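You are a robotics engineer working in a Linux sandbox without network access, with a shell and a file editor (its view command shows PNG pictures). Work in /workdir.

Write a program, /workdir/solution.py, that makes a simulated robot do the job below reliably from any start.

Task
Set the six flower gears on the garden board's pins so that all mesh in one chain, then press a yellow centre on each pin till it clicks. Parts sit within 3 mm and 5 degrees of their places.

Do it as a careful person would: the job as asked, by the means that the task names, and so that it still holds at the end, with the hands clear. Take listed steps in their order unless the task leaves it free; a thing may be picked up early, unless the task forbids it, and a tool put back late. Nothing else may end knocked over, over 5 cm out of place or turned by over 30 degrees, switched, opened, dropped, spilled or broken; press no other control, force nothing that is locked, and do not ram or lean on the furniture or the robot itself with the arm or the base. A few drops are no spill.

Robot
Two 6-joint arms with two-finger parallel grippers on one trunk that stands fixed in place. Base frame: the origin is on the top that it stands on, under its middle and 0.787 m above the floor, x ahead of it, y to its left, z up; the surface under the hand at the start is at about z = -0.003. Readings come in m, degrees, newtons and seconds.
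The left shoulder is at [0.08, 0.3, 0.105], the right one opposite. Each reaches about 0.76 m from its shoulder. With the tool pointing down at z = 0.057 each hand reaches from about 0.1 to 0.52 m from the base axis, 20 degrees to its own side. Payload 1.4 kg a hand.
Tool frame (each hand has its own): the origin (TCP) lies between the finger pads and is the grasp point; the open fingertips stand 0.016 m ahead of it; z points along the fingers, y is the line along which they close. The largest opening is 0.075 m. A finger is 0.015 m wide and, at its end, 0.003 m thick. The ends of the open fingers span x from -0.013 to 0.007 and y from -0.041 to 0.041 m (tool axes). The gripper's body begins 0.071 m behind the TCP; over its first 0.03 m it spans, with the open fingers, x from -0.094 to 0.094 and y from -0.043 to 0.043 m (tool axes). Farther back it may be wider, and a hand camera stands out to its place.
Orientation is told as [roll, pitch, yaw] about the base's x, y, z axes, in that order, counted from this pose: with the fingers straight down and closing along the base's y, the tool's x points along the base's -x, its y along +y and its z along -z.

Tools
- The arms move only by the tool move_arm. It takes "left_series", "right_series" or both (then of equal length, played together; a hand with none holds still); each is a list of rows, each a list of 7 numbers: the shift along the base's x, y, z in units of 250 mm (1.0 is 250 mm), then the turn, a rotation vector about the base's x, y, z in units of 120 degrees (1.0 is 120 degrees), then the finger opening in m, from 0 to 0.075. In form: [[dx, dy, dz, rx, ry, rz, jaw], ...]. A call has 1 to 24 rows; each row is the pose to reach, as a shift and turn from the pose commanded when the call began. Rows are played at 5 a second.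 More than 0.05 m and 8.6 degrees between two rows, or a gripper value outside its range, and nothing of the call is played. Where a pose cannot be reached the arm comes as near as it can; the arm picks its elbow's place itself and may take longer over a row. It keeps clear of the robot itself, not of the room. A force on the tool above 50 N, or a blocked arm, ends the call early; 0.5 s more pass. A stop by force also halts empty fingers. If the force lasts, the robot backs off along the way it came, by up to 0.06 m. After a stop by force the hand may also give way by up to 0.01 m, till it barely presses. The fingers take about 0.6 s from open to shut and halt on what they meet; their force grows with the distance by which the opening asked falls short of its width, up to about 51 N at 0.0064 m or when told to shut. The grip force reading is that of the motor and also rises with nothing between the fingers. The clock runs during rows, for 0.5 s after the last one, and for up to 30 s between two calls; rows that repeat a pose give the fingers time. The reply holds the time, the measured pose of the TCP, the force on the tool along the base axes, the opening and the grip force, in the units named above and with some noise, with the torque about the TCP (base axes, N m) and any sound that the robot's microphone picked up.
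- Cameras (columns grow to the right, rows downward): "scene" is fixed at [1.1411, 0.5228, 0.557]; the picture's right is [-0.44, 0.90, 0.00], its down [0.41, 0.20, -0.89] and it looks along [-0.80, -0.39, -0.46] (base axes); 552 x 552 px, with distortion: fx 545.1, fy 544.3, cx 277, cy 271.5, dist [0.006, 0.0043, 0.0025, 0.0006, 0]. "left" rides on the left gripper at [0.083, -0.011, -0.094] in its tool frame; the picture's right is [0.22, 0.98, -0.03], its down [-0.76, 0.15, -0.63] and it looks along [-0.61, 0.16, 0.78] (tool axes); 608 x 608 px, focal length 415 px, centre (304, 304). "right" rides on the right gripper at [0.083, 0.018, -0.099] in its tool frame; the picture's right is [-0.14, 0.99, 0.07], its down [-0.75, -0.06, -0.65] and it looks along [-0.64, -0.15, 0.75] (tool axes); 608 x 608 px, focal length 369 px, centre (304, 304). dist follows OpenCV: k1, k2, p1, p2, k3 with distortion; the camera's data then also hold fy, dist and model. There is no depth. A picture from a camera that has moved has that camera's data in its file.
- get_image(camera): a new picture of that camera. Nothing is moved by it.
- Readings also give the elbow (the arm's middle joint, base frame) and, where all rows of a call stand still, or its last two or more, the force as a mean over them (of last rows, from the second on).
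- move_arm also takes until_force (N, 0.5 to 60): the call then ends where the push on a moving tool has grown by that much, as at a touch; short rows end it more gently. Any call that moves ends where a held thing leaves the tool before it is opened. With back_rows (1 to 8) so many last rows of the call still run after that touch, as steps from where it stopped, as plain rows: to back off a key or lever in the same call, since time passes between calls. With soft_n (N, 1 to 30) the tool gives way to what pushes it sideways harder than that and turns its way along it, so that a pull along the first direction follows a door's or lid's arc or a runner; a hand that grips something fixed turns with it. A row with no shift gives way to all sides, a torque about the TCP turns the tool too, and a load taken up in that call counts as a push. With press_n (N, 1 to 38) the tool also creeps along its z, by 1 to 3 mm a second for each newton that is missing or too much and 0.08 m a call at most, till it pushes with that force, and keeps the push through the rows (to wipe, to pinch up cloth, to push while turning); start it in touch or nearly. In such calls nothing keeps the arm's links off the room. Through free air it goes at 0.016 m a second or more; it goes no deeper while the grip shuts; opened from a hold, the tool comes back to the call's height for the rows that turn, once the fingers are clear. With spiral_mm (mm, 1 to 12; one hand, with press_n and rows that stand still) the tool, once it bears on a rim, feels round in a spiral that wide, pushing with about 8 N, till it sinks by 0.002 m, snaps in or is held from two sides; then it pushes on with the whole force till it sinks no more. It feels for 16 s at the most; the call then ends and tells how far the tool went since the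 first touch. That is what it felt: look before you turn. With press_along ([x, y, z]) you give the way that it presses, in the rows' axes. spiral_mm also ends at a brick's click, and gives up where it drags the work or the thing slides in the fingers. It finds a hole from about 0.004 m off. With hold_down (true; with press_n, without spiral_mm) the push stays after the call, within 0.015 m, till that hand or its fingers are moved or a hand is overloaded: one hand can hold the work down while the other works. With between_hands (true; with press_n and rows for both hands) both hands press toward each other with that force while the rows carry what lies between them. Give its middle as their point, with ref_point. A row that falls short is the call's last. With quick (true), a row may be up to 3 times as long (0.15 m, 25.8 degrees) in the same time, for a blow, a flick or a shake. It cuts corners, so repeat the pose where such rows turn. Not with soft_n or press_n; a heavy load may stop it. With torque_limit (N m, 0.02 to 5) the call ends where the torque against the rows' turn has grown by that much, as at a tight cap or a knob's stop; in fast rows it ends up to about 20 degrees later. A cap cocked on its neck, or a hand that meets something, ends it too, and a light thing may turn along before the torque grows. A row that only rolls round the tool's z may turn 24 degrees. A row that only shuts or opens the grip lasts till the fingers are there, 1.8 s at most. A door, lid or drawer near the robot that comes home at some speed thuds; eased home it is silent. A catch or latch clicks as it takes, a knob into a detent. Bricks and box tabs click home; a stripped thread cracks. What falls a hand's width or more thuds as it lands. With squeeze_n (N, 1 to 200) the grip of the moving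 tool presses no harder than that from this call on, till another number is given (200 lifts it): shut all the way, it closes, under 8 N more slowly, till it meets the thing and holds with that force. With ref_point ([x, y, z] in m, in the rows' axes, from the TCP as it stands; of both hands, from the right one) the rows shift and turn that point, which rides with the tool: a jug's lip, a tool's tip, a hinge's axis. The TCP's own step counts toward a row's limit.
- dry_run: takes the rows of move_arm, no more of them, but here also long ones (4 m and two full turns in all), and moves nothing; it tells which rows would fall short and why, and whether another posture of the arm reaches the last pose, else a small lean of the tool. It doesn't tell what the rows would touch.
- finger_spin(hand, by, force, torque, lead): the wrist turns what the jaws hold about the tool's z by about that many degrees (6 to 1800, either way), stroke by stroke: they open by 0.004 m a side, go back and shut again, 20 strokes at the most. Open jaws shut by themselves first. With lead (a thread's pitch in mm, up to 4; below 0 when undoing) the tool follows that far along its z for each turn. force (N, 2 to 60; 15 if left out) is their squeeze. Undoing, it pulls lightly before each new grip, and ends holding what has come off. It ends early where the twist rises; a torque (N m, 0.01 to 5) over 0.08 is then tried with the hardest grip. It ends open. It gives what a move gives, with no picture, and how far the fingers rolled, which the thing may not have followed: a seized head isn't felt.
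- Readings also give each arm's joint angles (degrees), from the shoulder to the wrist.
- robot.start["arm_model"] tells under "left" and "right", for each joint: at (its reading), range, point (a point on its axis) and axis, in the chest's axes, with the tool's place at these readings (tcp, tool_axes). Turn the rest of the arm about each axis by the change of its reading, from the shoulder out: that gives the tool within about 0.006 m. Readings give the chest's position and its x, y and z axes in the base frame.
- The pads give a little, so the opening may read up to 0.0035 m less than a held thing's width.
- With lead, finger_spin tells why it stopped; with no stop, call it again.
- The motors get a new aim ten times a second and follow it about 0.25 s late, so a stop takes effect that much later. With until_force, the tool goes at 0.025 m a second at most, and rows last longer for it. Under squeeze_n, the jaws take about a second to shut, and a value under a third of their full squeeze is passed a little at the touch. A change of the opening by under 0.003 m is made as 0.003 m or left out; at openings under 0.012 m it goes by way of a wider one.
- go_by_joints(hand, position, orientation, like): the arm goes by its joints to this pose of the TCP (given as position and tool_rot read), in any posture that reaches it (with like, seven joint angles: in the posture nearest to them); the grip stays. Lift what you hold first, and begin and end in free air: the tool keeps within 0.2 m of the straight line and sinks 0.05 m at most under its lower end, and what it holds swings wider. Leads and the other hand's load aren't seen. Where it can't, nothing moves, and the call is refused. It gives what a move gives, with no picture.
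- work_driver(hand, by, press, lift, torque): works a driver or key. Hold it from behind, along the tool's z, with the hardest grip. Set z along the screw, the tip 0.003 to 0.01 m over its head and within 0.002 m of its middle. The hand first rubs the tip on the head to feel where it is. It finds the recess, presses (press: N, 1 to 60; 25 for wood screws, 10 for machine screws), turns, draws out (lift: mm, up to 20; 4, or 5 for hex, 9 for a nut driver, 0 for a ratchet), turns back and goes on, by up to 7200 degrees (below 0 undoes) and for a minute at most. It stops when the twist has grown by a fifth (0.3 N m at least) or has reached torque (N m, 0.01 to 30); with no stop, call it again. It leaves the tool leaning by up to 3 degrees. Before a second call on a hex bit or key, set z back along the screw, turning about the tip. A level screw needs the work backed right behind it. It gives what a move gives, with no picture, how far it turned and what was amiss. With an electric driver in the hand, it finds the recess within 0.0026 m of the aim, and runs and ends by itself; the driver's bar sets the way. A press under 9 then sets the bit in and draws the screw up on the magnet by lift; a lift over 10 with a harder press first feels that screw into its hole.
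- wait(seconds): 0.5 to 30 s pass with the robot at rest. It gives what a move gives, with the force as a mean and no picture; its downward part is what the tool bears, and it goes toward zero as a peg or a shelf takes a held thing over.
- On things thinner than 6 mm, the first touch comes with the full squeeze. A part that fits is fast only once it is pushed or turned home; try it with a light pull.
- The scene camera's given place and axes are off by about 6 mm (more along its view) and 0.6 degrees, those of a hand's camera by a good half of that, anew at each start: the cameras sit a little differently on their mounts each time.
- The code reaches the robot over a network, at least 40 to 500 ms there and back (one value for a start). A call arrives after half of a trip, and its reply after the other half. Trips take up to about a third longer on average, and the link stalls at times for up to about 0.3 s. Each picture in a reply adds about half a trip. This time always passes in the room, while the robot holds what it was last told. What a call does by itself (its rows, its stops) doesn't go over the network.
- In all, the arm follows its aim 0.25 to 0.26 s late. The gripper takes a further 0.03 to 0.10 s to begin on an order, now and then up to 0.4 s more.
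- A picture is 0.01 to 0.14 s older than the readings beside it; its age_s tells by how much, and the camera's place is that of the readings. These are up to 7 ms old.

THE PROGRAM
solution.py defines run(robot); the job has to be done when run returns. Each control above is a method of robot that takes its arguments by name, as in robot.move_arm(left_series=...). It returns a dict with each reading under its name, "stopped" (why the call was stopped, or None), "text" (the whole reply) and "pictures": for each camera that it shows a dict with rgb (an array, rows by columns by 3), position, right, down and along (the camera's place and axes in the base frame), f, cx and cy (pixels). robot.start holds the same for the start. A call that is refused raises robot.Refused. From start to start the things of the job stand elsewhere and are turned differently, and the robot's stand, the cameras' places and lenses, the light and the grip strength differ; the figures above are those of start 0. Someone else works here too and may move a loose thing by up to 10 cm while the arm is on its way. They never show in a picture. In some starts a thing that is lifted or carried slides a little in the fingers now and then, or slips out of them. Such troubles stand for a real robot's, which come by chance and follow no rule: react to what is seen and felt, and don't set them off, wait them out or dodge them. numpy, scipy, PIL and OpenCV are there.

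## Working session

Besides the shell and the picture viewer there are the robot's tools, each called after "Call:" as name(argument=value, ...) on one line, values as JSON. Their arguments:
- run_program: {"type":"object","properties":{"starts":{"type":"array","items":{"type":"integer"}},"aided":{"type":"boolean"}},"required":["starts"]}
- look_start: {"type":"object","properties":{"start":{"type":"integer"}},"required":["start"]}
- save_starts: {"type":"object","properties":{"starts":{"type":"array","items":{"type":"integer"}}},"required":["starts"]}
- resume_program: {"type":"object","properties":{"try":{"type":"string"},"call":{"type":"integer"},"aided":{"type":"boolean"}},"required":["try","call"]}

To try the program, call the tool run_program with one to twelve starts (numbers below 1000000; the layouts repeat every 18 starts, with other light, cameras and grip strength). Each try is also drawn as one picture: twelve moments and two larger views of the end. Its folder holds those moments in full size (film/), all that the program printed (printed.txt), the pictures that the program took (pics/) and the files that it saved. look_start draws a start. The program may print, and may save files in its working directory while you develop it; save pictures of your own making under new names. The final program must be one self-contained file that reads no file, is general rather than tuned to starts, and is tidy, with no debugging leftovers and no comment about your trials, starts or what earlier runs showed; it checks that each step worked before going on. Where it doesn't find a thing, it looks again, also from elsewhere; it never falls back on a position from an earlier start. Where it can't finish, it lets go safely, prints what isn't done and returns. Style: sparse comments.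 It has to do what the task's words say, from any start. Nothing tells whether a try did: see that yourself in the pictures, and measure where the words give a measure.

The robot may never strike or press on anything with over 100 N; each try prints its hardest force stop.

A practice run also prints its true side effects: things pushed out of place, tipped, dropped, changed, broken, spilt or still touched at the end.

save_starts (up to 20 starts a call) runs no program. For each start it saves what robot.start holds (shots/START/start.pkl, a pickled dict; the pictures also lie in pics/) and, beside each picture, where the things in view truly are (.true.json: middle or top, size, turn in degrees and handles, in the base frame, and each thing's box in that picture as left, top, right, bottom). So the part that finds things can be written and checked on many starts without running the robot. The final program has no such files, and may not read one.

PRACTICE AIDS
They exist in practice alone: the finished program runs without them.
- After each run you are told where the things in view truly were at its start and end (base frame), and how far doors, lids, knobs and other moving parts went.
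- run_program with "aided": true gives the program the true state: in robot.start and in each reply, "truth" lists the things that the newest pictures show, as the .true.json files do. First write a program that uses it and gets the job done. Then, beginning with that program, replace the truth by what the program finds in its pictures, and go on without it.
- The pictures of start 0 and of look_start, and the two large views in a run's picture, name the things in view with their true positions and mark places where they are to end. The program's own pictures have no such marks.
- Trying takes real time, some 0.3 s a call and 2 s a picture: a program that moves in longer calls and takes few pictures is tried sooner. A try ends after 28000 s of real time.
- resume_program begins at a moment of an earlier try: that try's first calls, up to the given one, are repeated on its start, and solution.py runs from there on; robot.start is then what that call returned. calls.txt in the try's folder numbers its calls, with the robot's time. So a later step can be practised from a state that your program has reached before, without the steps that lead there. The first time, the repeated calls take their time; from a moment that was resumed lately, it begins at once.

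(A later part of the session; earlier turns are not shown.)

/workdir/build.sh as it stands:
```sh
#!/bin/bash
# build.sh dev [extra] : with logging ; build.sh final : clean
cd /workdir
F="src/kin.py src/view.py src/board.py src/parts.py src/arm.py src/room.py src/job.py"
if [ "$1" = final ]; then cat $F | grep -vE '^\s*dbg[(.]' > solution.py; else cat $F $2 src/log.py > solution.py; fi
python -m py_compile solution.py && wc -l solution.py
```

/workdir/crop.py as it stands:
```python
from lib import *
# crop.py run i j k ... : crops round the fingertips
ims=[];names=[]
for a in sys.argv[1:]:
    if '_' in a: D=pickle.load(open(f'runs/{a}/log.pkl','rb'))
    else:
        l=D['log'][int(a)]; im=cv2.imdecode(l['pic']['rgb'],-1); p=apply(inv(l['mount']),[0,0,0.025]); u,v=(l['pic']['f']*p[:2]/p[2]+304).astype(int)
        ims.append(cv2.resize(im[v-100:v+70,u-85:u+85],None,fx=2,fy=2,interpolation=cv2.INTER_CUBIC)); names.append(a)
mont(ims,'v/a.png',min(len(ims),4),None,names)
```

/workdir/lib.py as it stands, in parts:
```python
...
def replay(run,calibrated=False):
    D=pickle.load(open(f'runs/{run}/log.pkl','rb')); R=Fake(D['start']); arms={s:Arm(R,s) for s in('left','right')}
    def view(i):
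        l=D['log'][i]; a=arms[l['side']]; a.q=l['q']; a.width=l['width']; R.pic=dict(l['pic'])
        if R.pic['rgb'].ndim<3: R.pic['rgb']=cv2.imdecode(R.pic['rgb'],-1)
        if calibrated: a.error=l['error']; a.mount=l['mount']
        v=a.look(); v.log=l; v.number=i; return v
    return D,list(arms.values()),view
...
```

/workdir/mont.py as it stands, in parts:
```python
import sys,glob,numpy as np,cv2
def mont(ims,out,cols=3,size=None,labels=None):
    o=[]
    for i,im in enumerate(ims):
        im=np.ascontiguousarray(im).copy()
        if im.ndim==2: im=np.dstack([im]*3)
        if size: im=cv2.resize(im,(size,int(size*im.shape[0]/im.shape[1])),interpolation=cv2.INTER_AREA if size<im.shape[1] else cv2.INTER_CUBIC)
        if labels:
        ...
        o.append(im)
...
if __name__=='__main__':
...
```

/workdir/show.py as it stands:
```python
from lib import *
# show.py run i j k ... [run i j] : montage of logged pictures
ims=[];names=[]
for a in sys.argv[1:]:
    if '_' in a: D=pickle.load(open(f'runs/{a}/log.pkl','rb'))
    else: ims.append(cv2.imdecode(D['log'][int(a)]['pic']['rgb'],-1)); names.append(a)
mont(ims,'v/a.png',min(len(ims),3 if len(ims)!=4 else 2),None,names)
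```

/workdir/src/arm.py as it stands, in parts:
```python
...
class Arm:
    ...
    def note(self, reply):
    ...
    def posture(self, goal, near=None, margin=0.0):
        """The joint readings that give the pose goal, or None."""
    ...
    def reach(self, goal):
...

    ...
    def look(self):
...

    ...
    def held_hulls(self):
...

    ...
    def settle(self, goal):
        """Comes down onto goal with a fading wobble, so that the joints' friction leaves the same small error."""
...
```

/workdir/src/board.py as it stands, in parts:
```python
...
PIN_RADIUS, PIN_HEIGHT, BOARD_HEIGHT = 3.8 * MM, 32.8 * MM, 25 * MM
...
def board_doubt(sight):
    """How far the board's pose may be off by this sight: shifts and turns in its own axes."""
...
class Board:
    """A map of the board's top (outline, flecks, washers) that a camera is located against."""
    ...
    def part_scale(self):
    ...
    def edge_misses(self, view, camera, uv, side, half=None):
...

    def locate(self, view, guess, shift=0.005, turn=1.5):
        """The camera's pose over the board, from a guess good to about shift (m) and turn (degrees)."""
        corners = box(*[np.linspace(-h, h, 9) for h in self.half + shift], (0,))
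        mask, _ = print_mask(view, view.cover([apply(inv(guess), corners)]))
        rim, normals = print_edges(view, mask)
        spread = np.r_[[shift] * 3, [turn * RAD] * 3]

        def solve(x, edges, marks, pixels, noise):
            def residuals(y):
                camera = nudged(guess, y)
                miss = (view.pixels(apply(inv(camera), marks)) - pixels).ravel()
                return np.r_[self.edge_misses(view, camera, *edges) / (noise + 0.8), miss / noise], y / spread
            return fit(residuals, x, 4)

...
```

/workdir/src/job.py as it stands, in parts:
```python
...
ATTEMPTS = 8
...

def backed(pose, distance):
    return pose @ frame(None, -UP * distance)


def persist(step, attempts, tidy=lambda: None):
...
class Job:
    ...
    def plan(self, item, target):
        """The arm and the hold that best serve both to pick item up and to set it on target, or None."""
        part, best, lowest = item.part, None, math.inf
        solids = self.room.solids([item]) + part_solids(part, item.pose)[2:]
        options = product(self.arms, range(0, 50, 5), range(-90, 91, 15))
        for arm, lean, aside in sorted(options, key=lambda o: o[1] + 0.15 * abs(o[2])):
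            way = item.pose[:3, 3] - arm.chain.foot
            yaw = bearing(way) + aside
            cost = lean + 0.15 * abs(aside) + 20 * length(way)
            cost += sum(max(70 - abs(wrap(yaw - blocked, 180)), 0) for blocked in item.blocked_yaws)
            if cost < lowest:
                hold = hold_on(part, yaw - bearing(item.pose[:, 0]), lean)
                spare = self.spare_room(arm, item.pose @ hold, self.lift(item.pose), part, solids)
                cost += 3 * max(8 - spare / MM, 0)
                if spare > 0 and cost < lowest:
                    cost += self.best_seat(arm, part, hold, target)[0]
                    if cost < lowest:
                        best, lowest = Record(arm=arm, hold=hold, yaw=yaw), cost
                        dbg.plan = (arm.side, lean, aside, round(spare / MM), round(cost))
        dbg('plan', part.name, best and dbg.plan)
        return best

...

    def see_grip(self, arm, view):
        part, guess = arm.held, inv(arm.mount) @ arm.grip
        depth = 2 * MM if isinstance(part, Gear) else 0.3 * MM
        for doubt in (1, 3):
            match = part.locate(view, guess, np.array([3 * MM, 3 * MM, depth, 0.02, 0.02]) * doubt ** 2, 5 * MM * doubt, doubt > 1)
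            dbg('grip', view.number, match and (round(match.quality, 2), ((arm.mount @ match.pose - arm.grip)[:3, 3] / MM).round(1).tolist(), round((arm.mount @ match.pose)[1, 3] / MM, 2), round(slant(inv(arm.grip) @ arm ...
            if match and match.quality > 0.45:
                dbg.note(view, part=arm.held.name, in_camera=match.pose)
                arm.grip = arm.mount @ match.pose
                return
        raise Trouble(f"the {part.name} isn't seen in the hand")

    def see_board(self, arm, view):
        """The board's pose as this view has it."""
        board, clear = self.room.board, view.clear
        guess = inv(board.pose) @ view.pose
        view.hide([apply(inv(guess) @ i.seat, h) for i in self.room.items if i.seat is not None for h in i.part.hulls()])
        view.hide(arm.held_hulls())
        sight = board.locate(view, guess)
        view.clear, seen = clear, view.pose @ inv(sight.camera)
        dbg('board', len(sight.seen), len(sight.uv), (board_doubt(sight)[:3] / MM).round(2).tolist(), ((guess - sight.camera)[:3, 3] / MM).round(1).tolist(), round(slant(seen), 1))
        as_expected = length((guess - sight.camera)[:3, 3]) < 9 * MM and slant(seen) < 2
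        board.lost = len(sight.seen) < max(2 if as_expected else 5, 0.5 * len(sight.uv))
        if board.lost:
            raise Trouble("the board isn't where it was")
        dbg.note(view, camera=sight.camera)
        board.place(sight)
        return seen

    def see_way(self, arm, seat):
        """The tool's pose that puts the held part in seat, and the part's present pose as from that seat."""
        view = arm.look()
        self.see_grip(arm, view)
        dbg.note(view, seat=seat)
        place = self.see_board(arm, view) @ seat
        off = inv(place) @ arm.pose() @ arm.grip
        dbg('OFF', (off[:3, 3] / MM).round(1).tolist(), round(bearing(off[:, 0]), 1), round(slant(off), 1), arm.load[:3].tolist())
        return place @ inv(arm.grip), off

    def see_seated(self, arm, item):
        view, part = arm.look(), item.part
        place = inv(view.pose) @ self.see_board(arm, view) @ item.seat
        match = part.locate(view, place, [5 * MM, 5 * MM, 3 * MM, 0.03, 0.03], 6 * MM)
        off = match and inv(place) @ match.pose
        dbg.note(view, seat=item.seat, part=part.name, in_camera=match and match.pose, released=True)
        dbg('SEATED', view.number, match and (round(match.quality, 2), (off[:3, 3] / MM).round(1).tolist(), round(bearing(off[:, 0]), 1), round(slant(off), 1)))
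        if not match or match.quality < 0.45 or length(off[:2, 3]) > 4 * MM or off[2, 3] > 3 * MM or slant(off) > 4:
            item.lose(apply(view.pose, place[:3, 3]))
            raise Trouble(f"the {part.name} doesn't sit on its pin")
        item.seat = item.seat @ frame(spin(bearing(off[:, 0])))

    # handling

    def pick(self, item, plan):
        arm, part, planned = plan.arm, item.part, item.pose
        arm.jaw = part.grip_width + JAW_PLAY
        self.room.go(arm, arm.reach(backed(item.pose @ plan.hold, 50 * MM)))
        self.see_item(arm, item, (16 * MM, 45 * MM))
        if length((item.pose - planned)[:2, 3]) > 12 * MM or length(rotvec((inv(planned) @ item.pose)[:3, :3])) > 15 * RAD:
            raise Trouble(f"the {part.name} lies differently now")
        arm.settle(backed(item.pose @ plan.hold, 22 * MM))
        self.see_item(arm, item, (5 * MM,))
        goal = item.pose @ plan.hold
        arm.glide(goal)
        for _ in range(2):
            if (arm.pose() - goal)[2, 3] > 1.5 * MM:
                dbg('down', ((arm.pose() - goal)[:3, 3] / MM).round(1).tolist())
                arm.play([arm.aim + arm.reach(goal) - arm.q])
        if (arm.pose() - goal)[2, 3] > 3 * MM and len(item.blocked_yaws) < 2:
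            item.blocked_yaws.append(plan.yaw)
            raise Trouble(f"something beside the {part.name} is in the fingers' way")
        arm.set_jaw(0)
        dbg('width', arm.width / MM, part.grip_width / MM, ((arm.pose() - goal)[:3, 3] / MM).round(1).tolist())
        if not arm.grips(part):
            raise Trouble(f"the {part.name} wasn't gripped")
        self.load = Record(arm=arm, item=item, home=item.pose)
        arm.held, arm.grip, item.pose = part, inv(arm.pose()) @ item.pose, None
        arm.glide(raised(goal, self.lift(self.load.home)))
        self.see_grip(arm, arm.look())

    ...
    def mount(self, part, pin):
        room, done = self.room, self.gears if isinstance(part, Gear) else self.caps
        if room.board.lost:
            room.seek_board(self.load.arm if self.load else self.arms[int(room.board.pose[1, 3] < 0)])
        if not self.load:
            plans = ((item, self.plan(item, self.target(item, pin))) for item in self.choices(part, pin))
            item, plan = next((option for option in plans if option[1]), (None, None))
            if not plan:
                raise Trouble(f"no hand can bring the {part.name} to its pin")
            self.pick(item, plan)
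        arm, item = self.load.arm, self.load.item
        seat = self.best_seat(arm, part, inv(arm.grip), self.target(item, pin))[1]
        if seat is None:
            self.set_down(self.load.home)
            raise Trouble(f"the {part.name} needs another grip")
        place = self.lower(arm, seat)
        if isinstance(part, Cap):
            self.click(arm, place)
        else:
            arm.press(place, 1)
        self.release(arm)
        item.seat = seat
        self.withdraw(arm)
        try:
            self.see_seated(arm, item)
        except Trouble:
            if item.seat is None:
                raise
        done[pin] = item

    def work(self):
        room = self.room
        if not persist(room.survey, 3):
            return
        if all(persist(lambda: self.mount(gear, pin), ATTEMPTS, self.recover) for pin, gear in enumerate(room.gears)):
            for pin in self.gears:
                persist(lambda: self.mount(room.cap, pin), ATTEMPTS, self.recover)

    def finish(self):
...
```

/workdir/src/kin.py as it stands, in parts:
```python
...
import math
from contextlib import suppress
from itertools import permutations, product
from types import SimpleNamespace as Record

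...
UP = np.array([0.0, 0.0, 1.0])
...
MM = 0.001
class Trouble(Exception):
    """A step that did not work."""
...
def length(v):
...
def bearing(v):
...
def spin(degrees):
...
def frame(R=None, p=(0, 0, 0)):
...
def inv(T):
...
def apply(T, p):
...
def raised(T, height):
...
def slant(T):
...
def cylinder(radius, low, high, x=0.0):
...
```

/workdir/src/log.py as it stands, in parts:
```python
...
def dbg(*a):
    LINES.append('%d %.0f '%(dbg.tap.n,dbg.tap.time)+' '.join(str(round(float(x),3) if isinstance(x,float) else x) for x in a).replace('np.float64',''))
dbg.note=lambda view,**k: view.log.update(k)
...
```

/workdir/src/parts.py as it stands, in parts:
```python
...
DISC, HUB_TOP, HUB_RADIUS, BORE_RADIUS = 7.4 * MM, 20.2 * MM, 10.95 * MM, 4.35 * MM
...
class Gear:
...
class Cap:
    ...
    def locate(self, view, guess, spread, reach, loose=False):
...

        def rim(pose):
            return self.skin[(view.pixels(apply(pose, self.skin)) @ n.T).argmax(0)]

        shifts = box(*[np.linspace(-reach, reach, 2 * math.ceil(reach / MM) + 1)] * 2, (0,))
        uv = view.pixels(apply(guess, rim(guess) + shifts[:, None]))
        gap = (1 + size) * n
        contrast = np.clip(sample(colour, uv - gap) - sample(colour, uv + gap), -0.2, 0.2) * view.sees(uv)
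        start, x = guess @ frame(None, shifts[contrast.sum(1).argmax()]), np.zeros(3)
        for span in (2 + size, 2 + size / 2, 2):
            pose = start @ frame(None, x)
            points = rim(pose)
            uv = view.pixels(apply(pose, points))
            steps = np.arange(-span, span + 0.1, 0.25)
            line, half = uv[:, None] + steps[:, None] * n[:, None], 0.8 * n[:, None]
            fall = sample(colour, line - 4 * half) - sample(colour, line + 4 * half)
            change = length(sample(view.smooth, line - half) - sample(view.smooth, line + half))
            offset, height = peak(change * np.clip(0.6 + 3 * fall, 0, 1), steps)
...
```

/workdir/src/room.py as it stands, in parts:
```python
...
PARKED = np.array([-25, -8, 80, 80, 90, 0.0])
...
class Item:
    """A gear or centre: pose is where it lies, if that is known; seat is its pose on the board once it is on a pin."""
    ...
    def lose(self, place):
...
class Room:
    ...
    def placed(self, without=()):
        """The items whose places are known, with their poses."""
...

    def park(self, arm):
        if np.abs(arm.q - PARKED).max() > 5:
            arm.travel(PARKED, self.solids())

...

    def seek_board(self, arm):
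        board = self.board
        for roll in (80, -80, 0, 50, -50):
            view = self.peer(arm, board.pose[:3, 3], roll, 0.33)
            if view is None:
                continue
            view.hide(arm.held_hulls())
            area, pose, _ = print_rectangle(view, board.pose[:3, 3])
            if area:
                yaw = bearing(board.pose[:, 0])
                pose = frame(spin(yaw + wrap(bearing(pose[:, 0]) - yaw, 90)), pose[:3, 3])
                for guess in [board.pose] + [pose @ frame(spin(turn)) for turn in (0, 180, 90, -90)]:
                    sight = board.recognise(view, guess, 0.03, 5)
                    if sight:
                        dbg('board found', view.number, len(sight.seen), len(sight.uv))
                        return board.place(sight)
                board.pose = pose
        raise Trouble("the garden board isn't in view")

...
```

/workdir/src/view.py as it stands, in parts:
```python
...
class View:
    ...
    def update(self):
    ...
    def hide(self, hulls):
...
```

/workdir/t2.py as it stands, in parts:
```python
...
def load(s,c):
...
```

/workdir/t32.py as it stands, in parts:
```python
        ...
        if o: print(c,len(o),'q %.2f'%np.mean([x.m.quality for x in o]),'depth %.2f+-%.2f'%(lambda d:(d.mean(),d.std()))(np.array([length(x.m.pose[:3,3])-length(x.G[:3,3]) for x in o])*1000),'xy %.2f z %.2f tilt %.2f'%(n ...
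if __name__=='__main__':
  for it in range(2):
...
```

```bash
cd /workdir && cat > tr.sh <<'E'
#!/bin/bash
# tr.sh run [before] [max] : context of the troubles
grep -B${2:-3} -m${3:-6} TROUBLE /workdir/runs/$1/dbg.txt | tr -d ',()' | cut -c1-150
E
chmod +x tr.sh; ./tr.sh 018_start0 2 1; echo; ./tr.sh 018_start2 4 3;echo;  grep -B6 -A8 "something beside" runs/018_start2/dbg.txt | tr -d ',()'; echo; ./tr.sh 018_start4 3 9; tail -22 runs/018_start4/dbg.txt| tr -d ',()'; echo; ./tr.sh 018_start5 12 1; grep -h press runs/018_*/dbg.txt | grep -v None| cut -d' ' -f4- | tr '\n' ';'
```

```text
207 338 SEATED 80 0.87 [0.3 0.2 0.0] -2.8 0.0
207 338 plan yellow centre 'right' 30 -15 5 47
207 338 TROUBLE the right hand can't reach [ 0.225 -0.214  0.057]

87 147 SEATED 35 0.84 [-0.1 0.0 0.2] 0.1 0.1
87 147 plan pink gear 'left' 0 0 14 16
90 154 see 36 0.12 [13.8 23.7 -4.7] -3.0 3.3
90 154 see 36 0.19 [13.1 42.8 -0.4] 1.3 9.7
90 154 TROUBLE the pink gear isn't where it was
--
154 253 board 9 9 [0.11 0.1 0.1] [-0.8 -0.2 -0.4] 0.5
154 253 OFF [-1.0 -0.4 17.4] 0.1 0.5 [1.2 2.8 1.3]
156 255 grip 61 0.42 [-1.6 -0.6 1.6] -0.56 0.9 21.7
156 255 grip 61 0.41 [-1.4 -0.5 1.4] -0.47 0.7 21.7
156 255 TROUBLE the orange gear isn't seen in the hand
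--
164 264 board 9 10 [0.11 0.1 0.1] [-0.5 -0.3 -0.3] 0.3
164 264 OFF [-0.2 -0.2 16.7] -0.2 0.6 [0.8 1.0 1.5]
166 266 grip 65 0.42 [-1.7 -0.5 1.6] -0.64 1.1 21.7
166 266 grip 65 0.43 [-1.5 -0.6 1.5] -0.68 0.8 21.7
166 266 TROUBLE the orange gear isn't seen in the hand

373 537 SEATED 140 0.75 [0.9 -0.5 -1.6] 0.0 0.0
373 537 plan yellow centre 'left' 0 30 9 9
375 542 see 141 1.0 [-1.0 3.2 1.1] 5.2 0.0
377 544 see 142 0.92 [0.7 -0.0 -0.1] 5.0 0.0
378 546 down [0.5 1.2 5.4]
379 547 down [0.3 1.1 5.1]
380 548 TROUBLE something beside the yellow centre is in the fingers' way
381 549 plan yellow centre 'left' 0 -45 10 11
383 553 see 143 1.0 [1.1 -1.2 -0.5] 4.5 0.0
385 556 see 144 1.0 [0.2 -0.1 0.2] 4.7 0.0
387 559 width 20.1 21.947 [-0.9 -0.2 -0.2]
389 560 grip 145 1.0 [0.0 0.1 -0.2] 0.19 0.0 20.1
391 564 grip 146 0.95 [0.1 -0.2 -0.0] 0.03 0.0 20.1
391 564 board 6 6 [0.07 0.04 0.1] [-0.5 0.0 -0.7] 0.3
391 564 OFF [-0.2 2.1 25.6] -0.0 0.4 [-0.7 0.2 0.1]

223 383 OFF [0.5 -1.1 16.3] -0.1 0.5 [0.5 -0.2 0.7]
225 386 grip 87 1.0 [-0.1 0.0 0.1] 0.24 0.0 20.5
225 386 board 1 1 [0.29 0.29 0.85] [-0.0 -0.7 -0.2] 0.2
225 386 TROUBLE the board isn't where it was
--
237 406 grip 92 0.41 [-1.1 2.9 -0.0] 3.11 0.0 20.5
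237 406 grip 92 0.46 [-3.6 3.0 3.2] 3.24 0.0 20.5
237 406 board 1 1 [0.3 0.29 0.84] [-0.2 0.3 0.1] 0.2
237 406 TROUBLE the board isn't where it was
--
249 428 OFF [0.0 1.4 15.4] 0.1 0.1 [-0.7 1.4 0.7]
251 430 grip 98 0.95 [0.2 0.0 -0.4] 0.52 0.0 20.5
251 430 board 1 1 [0.29 0.28 0.86] [-0.4 0.2 0.5] 0.3
251 430 TROUBLE the board isn't where it was
--
263 451 OFF [-1.0 0.3 11.5] 0.1 0.4 [-0.8 0.5 0.1]
265 453 grip 104 0.3 [-1.4 3.0 0.0] 3.3 0.0 20.5
265 453 grip 104 0.35 [-2.7 3.1 1.7] 3.37 0.0 20.5
265 453 TROUBLE the yellow centre isn't seen in the hand
--
275 466 OFF [0.3 -0.6 15.1] -0.0 0.1 [-0.9 0.3 0.0]
277 468 grip 109 0.3 [-1.4 3.0 0.0] 3.36 0.0 20.5
277 468 grip 109 0.41 [-2.9 3.2 1.9] 3.51 0.0 20.5
277 468 TROUBLE the yellow centre isn't seen in the hand
--
287 482 OFF [0.4 0.1 14.9] 0.1 0.0 [-0.1 0.3 0.3]
289 485 grip 114 0.33 [-1.6 3.1 0.1] 3.39 0.0 20.5
289 485 grip 114 0.33 [-2.9 3.3 1.9] 3.53 0.0 20.5
289 485 TROUBLE the yellow centre isn't seen in the hand
--
297 496 OFF [-0.6 0.1 14.1] -0.1 0.3 [-0.1 0.2 0.8]
299 498 grip 118 0.33 [-1.4 3.1 0.1] 3.3 0.0 20.5
299 498 grip 118 0.41 [-3.6 3.2 3.0] 3.43 0.0 20.5
299 498 TROUBLE the yellow centre isn't seen in the hand
--
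305 506 OFF [-0.5 0.9 7.9] 0.2 0.5 [0.3 0.2 -0.2]
307 508 grip 121 1.0 [0.0 0.0 -0.1] 0.33 0.0 20.5
307 508 board 1 1 [0.29 0.29 0.85] [-0.1 -0.5 0.1] 0.2
307 508 TROUBLE the board isn't where it was
--
330 544 see 130 1.0 [0.6 0.7 -1.0] 5.6 0.0
331 546 down [-1.2 -0.6 4.8]
332 547 down [-1.1 -0.4 4.4]
333 548 TROUBLE something beside the yellow centre is in the fingers' way
406 667 see 156 0.98 [0.6 0.9 -0.4] 5.9 0.0
408 670 width 21.3 22.186 [-0.6 0.7 -0.1]
410 672 grip 157 1.0 [-0.5 0.9 0.3] 0.35 0.0 21.3
412 678 grip 158 1.0 [-0.0 -0.1 0.1] 0.27 0.0 21.3
412 678 board 2 2 [0.19 0.32 0.38] [1.2 -1.0 -0.3] 0.1
412 678 OFF [-3.8 -4.6 20.1] 0.1 0.7 [-0.7 1.9 -0.9]
414 681 grip 159 1.0 [-0.0 -0.0 0.1] 0.27 0.0 21.3
414 681 board 2 2 [0.19 0.31 0.35] [1.2 -1.0 -0.1] 0.1
414 681 OFF [1.1 -3.2 14.7] -0.5 0.5 [-0.2 -0.7 0.0]
416 684 grip 160 0.95 [0.1 -0.0 -0.1] 0.23 0.0 21.3
416 684 board 2 2 [0.18 0.29 0.33] [-0.9 -0.2 0.2] 0.2
416 684 OFF [-2.2 -0.6 10.4] 0.4 0.4 [1.1 -0.4 -0.4]
418 687 grip 161 1.0 [-0.1 -0.1 0.1] 0.16 0.0 21.3
418 687 board 2 2 [0.19 0.3 0.33] [0.3 -0.7 0.0] 0.1
418 687 OFF [0.0 -1.4 9.8] -0.3 0.5 [0.6 -1.1 0.6]
420 689 grip 162 0.67 [-0.0 0.2 -0.0] 0.32 0.0 21.3
420 689 board 2 2 [0.18 0.29 0.3] [0.3 -0.6 0.0] 0.2
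420 689 OFF [1.0 -0.3 0.6] -0.1 0.5 [0.1 -2.5 3.7]
421 692 press 10 snap [-0.4 1.5 8.3]
425 696 board 3 3 [0.09 0.23 0.37] [-1.3 0.7 0.4] 0.2
425 696 SEATED 163 0.88 [-0.2 -0.1 0.7] -0.0 0.0
427 704 cpu 46.776 pictures 164

167 316 board 11 11 [0.03 0.04 0.1] [-0.9 -0.3 0.3] 0.1
167 316 OFF [0.5 0.3 35.5] 0.1 0.4 [0.7 -0.4 0.2]
169 318 grip 66 0.91 [-0.1 0.0 0.1] 0.01 0.1 20.3
169 318 board 9 9 [0.04 0.04 0.09] [0.1 0.3 0.2] 0.1
169 318 OFF [0.7 0.3 17.0] 0.0 0.6 [0.4 0.6 1.3]
171 321 grip 67 0.88 [0.1 0.0 -0.2] 0.02 0.2 20.3
171 321 board 8 8 [0.04 0.04 0.08] [-0.8 -0.2 0.3] 0.2
171 321 OFF [0.4 0.5 0.3] 0.1 0.3 [-0.6 0.7 5.8]
175 326 board 9 9 [0.04 0.04 0.09] [-0.1 0.4 0.6] 0.1
175 326 SEATED 68 0.91 [0.5 0.5 0.3] 0.1 0.3
175 326 plan red gear 'left' 0 0 2 25
177 332 see 69 0.95 [2.8 -1.3 3.2] 6.0 0.1
177 332 TROUBLE the red gear lies differently now
26 snap [-0.3, 0.0, 22.7];26 snap [-0.4, -1.0, 22.7];26 snap [0.3, 1.5, 24.7];26 snap [-0.9, -1.4, 23.2];26 snap [-0.3, -0.1, 23.7];26 snap [-0.3, -1.9, 26.2];26 snap [-1.2, -1.1, 22.9];26 snap [1.7, -0.1, 25.3];26 snap [0.0, -0.1, 25.2];26 snap [-0.5, 0.8, 23.9];26 snap [-0.5, 0.5, 24.0];10 snap [0.3, 0.1, 11.4];18 snap [0.8, 0.2, 16.0];18 snap [-0.5, -0.6, 13.4];18 snap [-0.3, 1.1, 17.0];10 snap [-0.4, 1.5, 8.3];18 snap [-1.1, 0.5, 16.6];
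```

```bash
cd /workdir && grep -B12 -m1 "garden board" runs/018_start5/dbg.txt | tr -d ',()'; python crop.py 018_start2 60 61 65 018_start4 92 104 109 121 162; cp v/a.png v/b.png; python show.py 018_start4 87 163 018_start5 69 82 83 84
```

```text
210 385 grip 81 0.95 [-0.2 0.0 0.4] 0.06 0.0 20.3
210 385 board 3 3 [0.09 0.12 0.51] [-0.6 -0.4 0.3] 0.1
210 385 OFF [-0.3 -0.8 23.3] -0.0 0.1 [0.7 -0.1 0.7]
212 388 grip 82 1.0 [-0.0 0.1 0.3] 0.17 0.0 20.3
212 388 board 3 3 [0.08 0.12 0.49] [-0.6 0.0 0.4] 0.1
212 388 OFF [0.7 -0.9 15.8] 0.0 0.2 [-0.7 0.9 0.3]
214 390 grip 83 1.0 [-0.0 -0.0 0.2] 0.16 0.0 20.3
214 390 board 2 2 [0.09 0.11 0.47] [-0.5 0.3 0.0] 0.1
214 390 OFF [0.7 -0.8 0.5] 0.0 0.3 [-0.1 0.6 6.4]
215 392 press 10 None [-0.2 -0.6 9.7]
216 394 press 18 snap [-1.1 0.5 16.6]
220 399 board 1 1 [0.13 0.14 0.5] [-0.2 0.6 0.3] 0.2
220 399 TROUBLE the garden board isn't in view
```

View /workdir/v/b.png

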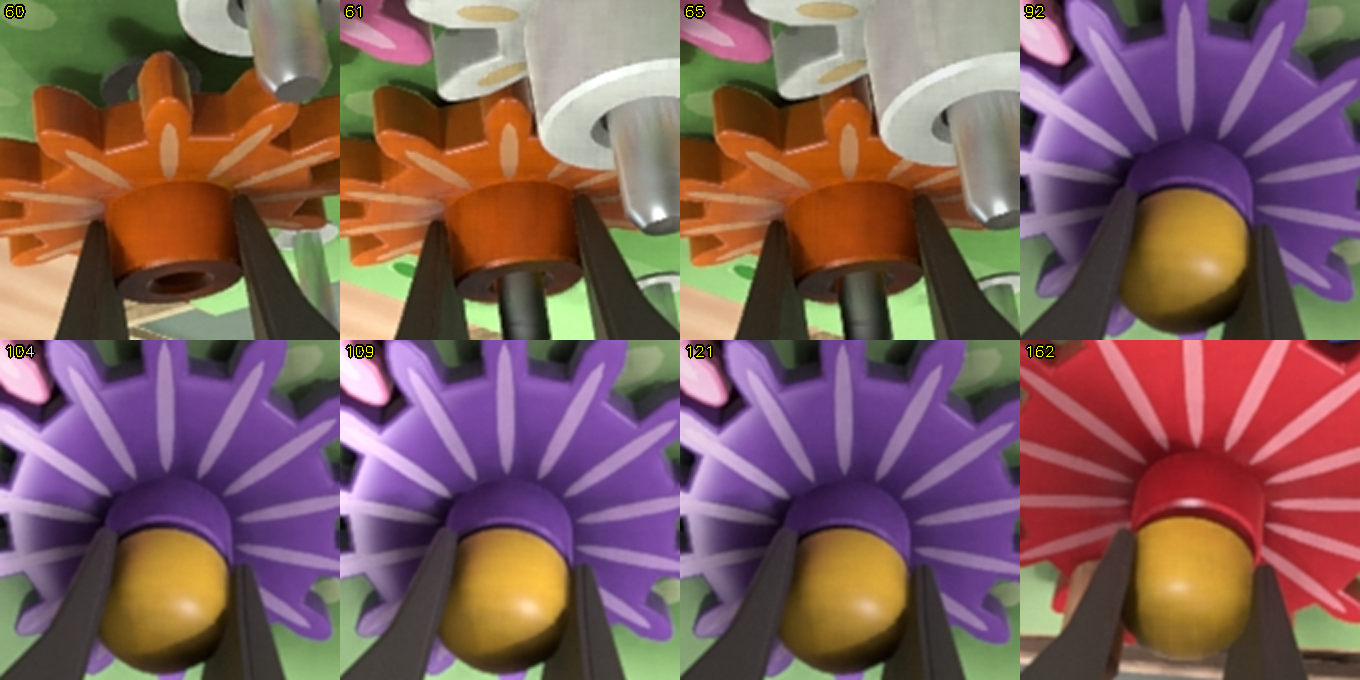

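View /workdir/v/a.png

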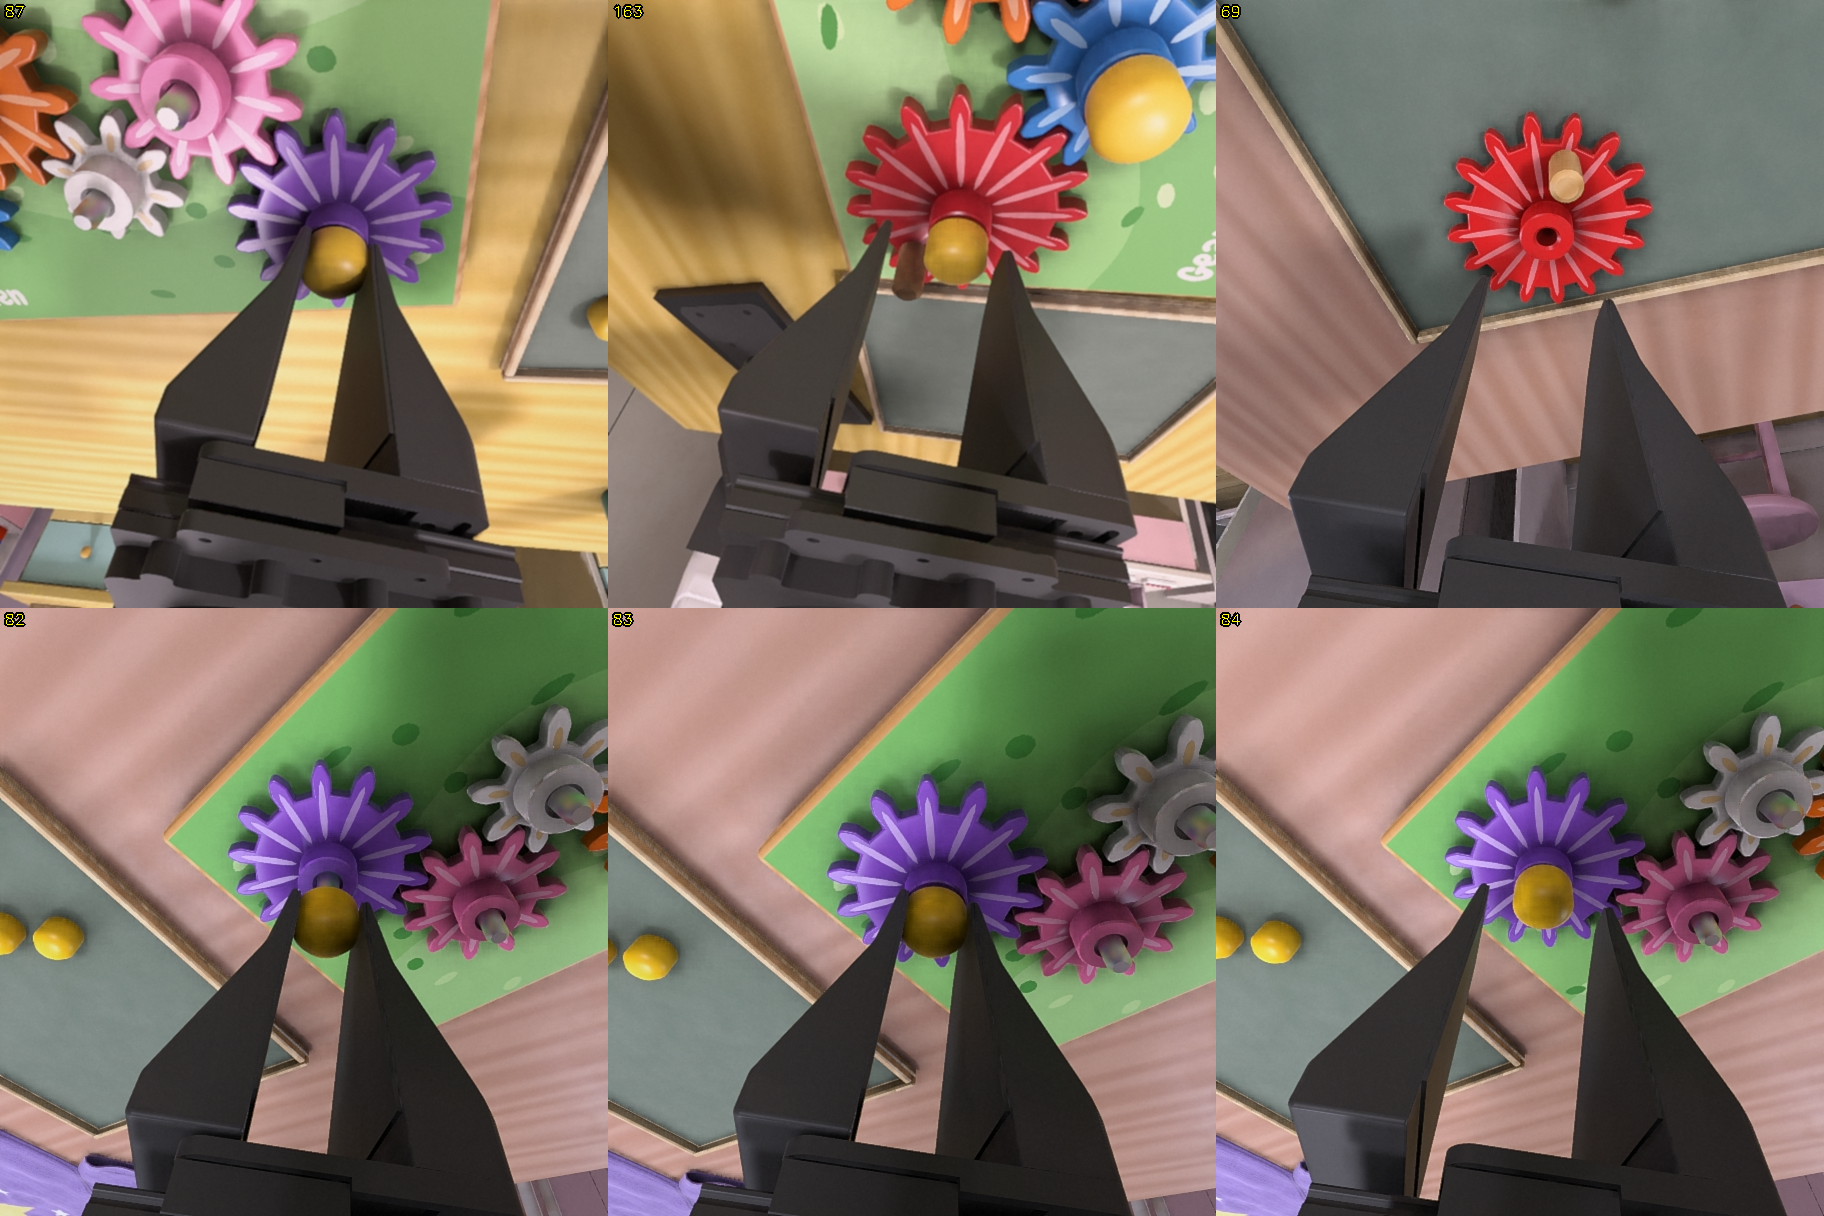

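```bash
cd /workdir && python - <<'E'
def sub(f,*pairs):
    s=open(f'/workdir/src/{f}.py').read()
    for a,b in zip(pairs[::2],pairs[1::2]):
        assert s.count(a)==1,(f,a,s.count(a)); s=s.replace(a,b)
    open(f'/workdir/src/{f}.py','w').write(s)
import inspect
open('ed.py','w').write('''def sub(f,*pairs):
    s=open(f'/workdir/src/{f}.py').read()
    for a,b in zip(pairs[::2],pairs[1::2]):
        assert s.count(a)==1,(f,a,s.count(a)); s=s.replace(a,b)
    open(f'/workdir/src/{f}.py','w').write(s)
def span(f,a,b,new):
    s=open(f'/workdir/src/{f}.py').read(); assert s.count(a)==1,(f,a,s.count(a)); i=s.index(a); j=s.index(b,i+1) if b else len(s)
    open(f'/workdir/src/{f}.py','w').write(s[:i]+new+s[j:])
''')
from ed import *
sub('parts','''        start, x = guess @ frame(None, shifts[contrast.sum(1).argmax()]), np.zeros(3)
''','''        score = contrast.sum(1) - 0.1 * ((shifts / spread[:3]) ** 2).sum(1)
        start, x = guess @ frame(None, shifts[score.argmax()]), np.zeros(3)
''')
sub('board','''    def locate(self, view, guess, shift=0.005, turn=1.5):
        """The camera's pose over the board, from a guess good to about shift (m) and turn (degrees)."""
''','''    def locate(self, view, guess, shift=0.005, turn=1.5, hints=()):
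        """The camera's pose over the board, from a guess good to about shift (m) and turn (degrees).

        Each hint is a point in the board's frame and where it was seen in the camera's.
        """
        hinted, hints = np.reshape(hints, (-1, 2, 3)).transpose(1, 0, 2)
''','''                return np.r_[self.edge_misses(view, camera, *edges) / (noise + 0.8), miss / noise], y / spread
''','''                astray = (apply(camera, hints) - hinted).ravel() / (0.7 * MM)
                return np.r_[self.edge_misses(view, camera, *edges) / (noise + 0.8), miss / noise, astray], y / spread
''')
sub('room','''    def park(self, arm):''','''    def screened(self, view, pose):
        """The view without the pins, hubs and centres that stand between the camera and a part at pose."""
        board, view = self.board, copy(view)
        hulls = [apply(board.pose, cylinder(PIN_RADIUS, HUB_TOP, board.pin_height) + pin) for pin in board.pins]
        hulls += [apply(place, hull) for item, place in self.placed() if length((place - pose)[:3, 3]) > 12 * MM
                  for hull in item.part.hulls()[isinstance(item.part, Gear):]]
        view.hide([apply(inv(view.pose), hull) for hull in hulls if hull[:, 2].max() > pose[2, 3] + 12 * MM
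                   and length(hull.mean(0) - view.pose[:3, 3]) < length((pose - view.pose)[:3, 3])])
        return view

    def park(self, arm):''','''    def seek_board(self, arm):
        board = self.board
        for roll in (80, -80, 0, 50, -50):
''','''    def seek_board(self):
        board = self.board
        for arm, roll in product(sorted(self.arms, key=lambda arm: -length(arm.q - PARKED)), (80, -80, 0, 50, -50)):
''')
sub('kin','from contextlib import suppress\n','from contextlib import suppress\nfrom copy import copy\n')
span('job','    def see_grip(self, arm, view):','    def see_way(self','''    def see_grip(self, arm, view):
        part, guess = arm.held, inv(arm.mount) @ arm.grip
        view = self.room.screened(view, view.pose @ guess)
        depth = 2 * MM if isinstance(part, Gear) else 0.3 * MM
        for doubt in (1, 3):
            match = part.locate(view, guess, np.array([2 * MM, 2 * MM, depth, 0.02, 0.02]) * doubt ** 2, 5 * MM * doubt, doubt > 1)
            dbg('grip', view.number, match and (round(match.quality, 2), ((arm.mount @ match.pose - arm.grip)[:3, 3] / MM).round(1).tolist(), round((arm.mount @ match.pose)[1, 3] / MM, 2), round(slant(inv(arm.grip) @ arm.mount @ match.pose), 1)), arm.width / MM)
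            if match and match.quality > 0.5 - 0.05 * doubt:
                dbg.note(view, part=arm.held.name, in_camera=match.pose)
                arm.grip = arm.mount @ match.pose
                return
        raise Trouble(f"the {part.name} isn't seen in the hand")

    def see_on_pin(self, view, item):
        """The pose of a seated item in the camera's frame, or None."""
        pose = self.room.board.pose @ item.seat
        spread = [6 * MM, 6 * MM, 3 * MM, 0.03, 0.03]
        match = item.part.locate(self.room.screened(view, pose), inv(view.pose) @ pose, spread, 9 * MM)
        return match.pose if match and match.quality > 0.45 else None

    def see_board(self, arm, view):
        """The board's pose as this view has it."""
        board, view = self.room.board, copy(view)
        guess = inv(board.pose) @ view.pose
        view.hide(arm.held_hulls())
        nearest = sorted(self.gears.values(), key=lambda gear: length((board.pose @ gear.seat - arm.pose())[:2, 3]))[:2]
        gears = [(gear, pose) for gear in nearest for pose in [self.see_on_pin(view, gear)] if pose is not None]
        view.hide([apply(inv(guess) @ i.seat, h) for i in self.room.items if i.seat is not None for h in i.part.hulls()])
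        sight = board.locate(view, guess, hints=[(gear.seat[:3, 3], pose[:3, 3]) for gear, pose in gears])
        seen, support = view.pose @ inv(sight.camera), len(sight.seen)
        dbg('board', len(sight.seen), len(sight.uv), (board_doubt(sight)[:3] / MM).round(2).tolist(), ((guess - sight.camera)[:3, 3] / MM).round(1).tolist(), round(slant(seen), 1), [(((inv(g.seat) @ sight.camera @ p)[:3, 3] / MM).round(1).tolist(), round(bearing((inv(g.seat) @ sight.camera @ p)[:, 0]), 1)) for g, p in gears])
        for gear, pose in gears:
            off = inv(gear.seat) @ sight.camera @ pose
            if length(off[:3, 3]) < 3 * MM:
                gear.seat, support = gear.seat @ frame(spin(bearing(off[:, 0]))), support + 3
        as_expected = length((guess - sight.camera)[:3, 3]) < 9 * MM and slant(seen) < 2
        board.lost = support < max(2 if as_expected else 5, 0.5 * len(sight.uv))
        if board.lost:
            raise Trouble("the board isn't where it was")
        dbg.note(view, camera=sight.camera)
        board.place(sight)
        return seen

''')
span('job','    def see_seated(self, arm, item):','    # handling','''    def see_seated(self, arm, item):
        view = arm.look()
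        place, pose = self.see_board(arm, view) @ item.seat, self.see_on_pin(view, item)
        off = None if pose is None else inv(place) @ view.pose @ pose
        dbg.note(view, seat=item.seat, part=item.part.name, in_camera=pose, released=True)
        dbg('SEATED', view.number, off is not None and ((off[:3, 3] / MM).round(1).tolist(), round(bearing(off[:, 0]), 1), round(slant(off), 1)))
        if off is None or length(off[:2, 3]) > 4 * MM or off[2, 3] > 3 * MM or slant(off) > 4:
            item.lose(place[:3, 3])
            raise Trouble(f"the {item.part.name} doesn't sit on its pin")
        item.seat = item.seat @ frame(spin(bearing(off[:, 0])))

''')
sub('job','''def backed(pose, distance):
    return pose @ frame(None, -UP * distance)
''','''def before(arm, pose, distance):
    """Where the tool waits to go to pose: back along the fingers or, near the arm's foot, over it."""
    back = pose @ frame(None, -UP * distance)
    return raised(pose, distance) if arm.posture(back) is None else back
''','''arm.reach(backed(item.pose @ plan.hold, 50 * MM))''','''arm.reach(before(arm, item.pose @ plan.hold, 50 * MM))''',
'''arm.settle(backed(item.pose @ plan.hold, 22 * MM))''','''arm.settle(before(arm, item.pose @ plan.hold, 22 * MM))''',
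'''                    if cost < lowest:
                        best, lowest''','''                    if cost < lowest and arm.posture(before(arm, item.pose @ hold, 50 * MM)) is not None:
                        best, lowest''',
'''room.seek_board(self.load.arm if self.load else self.arms[int(room.board.pose[1, 3] < 0)])''','room.seek_board()',
'''            for pin in self.gears:
                persist(lambda: self.mount(room.cap, pin), ATTEMPTS, self.recover)
''','''            for pin in 2 * list(self.gears):
                if pin not in self.caps:
                    persist(lambda: self.mount(room.cap, pin), ATTEMPTS // 2, self.recover)
''')
E
cat > t34.py <<'E'
from lib import *
# re-run see_grip/see_board on logged views
dbg.note=lambda *a,**k:None
def rebuild(r,upto):
    D,arms,view=replay(r,True); b=Board(frame(),1); vars(b).update(D['board'])
    job=Job.__new__(Job); job.arms=arms; job.room=room=Room(arms); job.gears={}; job.caps={}; room.board=b; job.load=None
    room.gears=[Gear(c,b.part_scale()) for c in b.colours]; room.cap=Cap(b.part_scale()); P={p.name:p for p in room.gears+[room.cap]}
    room.table=b.pose[2,3]-BOARD_HEIGHT*b.pin_height/PIN_HEIGHT
    for l in D['log'][:upto+1]:
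        if l.get('released'):
            it=Item(P[l['part']]); it.seat=l['seat']; room.items.append(it)
            if 'gear' in l['part']: job.gears[room.gears.index(it.part)]=it
    v=view(upto); l=v.log; v.arm.held=P.get(l['held']); v.arm.grip=l['grip']
    for k in range(upto,-1,-1):
        if 'camera' in D['log'][k]:
            b.pose=view(k).pose@inv(D['log'][k]['camera']); break
    return job,view(upto)
if __name__=='__main__':
  for a in sys.argv[1:]:
    if '_' in a: r=a; continue
    job,v=rebuild(r,int(a)); t=time.time()
    try:
        if v.arm.held: job.see_grip(v.arm,v)
        job.see_board(v.arm,v)
    except Trouble as e: print(e)
    print(a,'%.2fs'%(time.time()-t))
E
python t34.py 018_start2 60 61 65 018_start4 87 92 104 109 121 162 163 018_start5 82 83 84 | sed 's/np.float64//g' | tr -d ',()'
```

```text
grip 60 0.68 [-0.1 -0.1 0.1] -0.0 0.0 21.7
board 10 10 [0.1 0.09 0.09] [0.0 -0.0 0.1] 0.5 [[0.1 0.4 0.3] -0.1 [0.2 0.2 0.6] 0.1]
60 0.26s
grip 61 0.61 [-0.4 -0.2 0.5] -0.15 0.3 21.7
board 7 7 [0.34 0.1 0.14] [-0.1 -0.1 -0.1] 0.4 [[0.4 0.4 0.6] -0.2 [0.1 0.4 0.6] 0.3]
61 0.25s
grip 65 0.67 [-0.4 -0.0 0.4] -0.12 0.3 21.7
board 7 7 [0.34 0.1 0.14] [-0.3 -0.1 -0.3] 0.4 [[0.3 0.4 0.5] -0.2 [0.1 0.4 0.5] 0.3]
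65 0.25s
grip 87 1.0 [-0.1 0.0 0.1] 0.24 0.0 20.5
board 1 1 [0.14 0.22 0.39] [-0.2 -0.6 0.1] 0.2 [[0.4 -0.0 0.0] 0.0 [-0.5 0.1 -0.1] -0.0]
87 0.18s
grip 92 1.0 [0.0 0.0 -0.0] 0.28 0.0 20.5
board 1 1 [0.14 0.22 0.39] [-0.1 0.5 -0.5] 0.1 [[0.5 0.0 -0.1] 0.0 [-0.5 0.1 -0.1] 0.0]
92 0.18s
grip 104 1.0 [0.1 0.1 -0.3] 0.38 0.0 20.5
board 1 1 [0.14 0.23 0.39] [-0.7 -0.1 -0.3] 0.3 [[0.5 0.0 -0.1] 0.1 [-0.5 0.1 -0.1] 0.0]
104 0.19s
grip 109 1.0 [0.0 0.0 -0.2] 0.38 0.0 20.5
board 1 1 [0.14 0.23 0.39] [-0.3 0.1 0.0] 0.2 [[0.5 -0.0 -0.0] -0.0 [-0.4 0.1 -0.1] 0.0]
109 0.19s
grip 121 1.0 [0.0 0.0 -0.1] 0.33 0.0 20.5
board 1 1 [0.14 0.22 0.39] [-0.1 -0.3 -0.3] 0.2 [[0.6 0.1 -0.2] 0.1 [-0.5 0.1 0.0] 0.0]
121 0.19s
grip 162 0.71 [-0.0 0.1 -0.0] 0.31 0.0 21.3
board 2 2 [0.17 0.28 0.28] [-0.0 -0.0 -0.0] 0.2 [[-0.5 -0.0 0.3] -0.1 [-0.3 -0.6 -0.0] 0.3]
162 0.22s
board 3 3 [0.08 0.22 0.35] [-0.0 -0.0 0.0] 0.2 [[-0.4 0.1 0.2] -0.0 [-0.4 -0.6 0.1] 0.3]
163 0.18s
grip 82 1.0 [-0.0 0.1 0.3] 0.17 0.0 20.3
board 3 3 [0.08 0.11 0.47] [-0.1 -0.0 0.1] 0.2 [[0.3 -0.4 0.0] 0.3 [-0.0 -0.2 0.3] -0.1]
82 0.21s
grip 83 0.95 [0.0 -0.1 0.2] 0.11 0.0 20.3
board 2 2 [0.09 0.11 0.44] [-0.0 -0.0 0.0] 0.1 [[0.2 -0.3 0.2] 0.2 [0.1 -0.4 0.0] -0.0]
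83 0.21s
board 1 1 [0.12 0.13 0.46] [-0.1 0.5 0.3] 0.2 [[0.2 -0.4 -0.0] 0.1 [-0.0 -0.2 0.4] -0.1]
84 0.17s
```

```bash
cd /workdir && ./build.sh dev
```

```text
1829 solution.py
```

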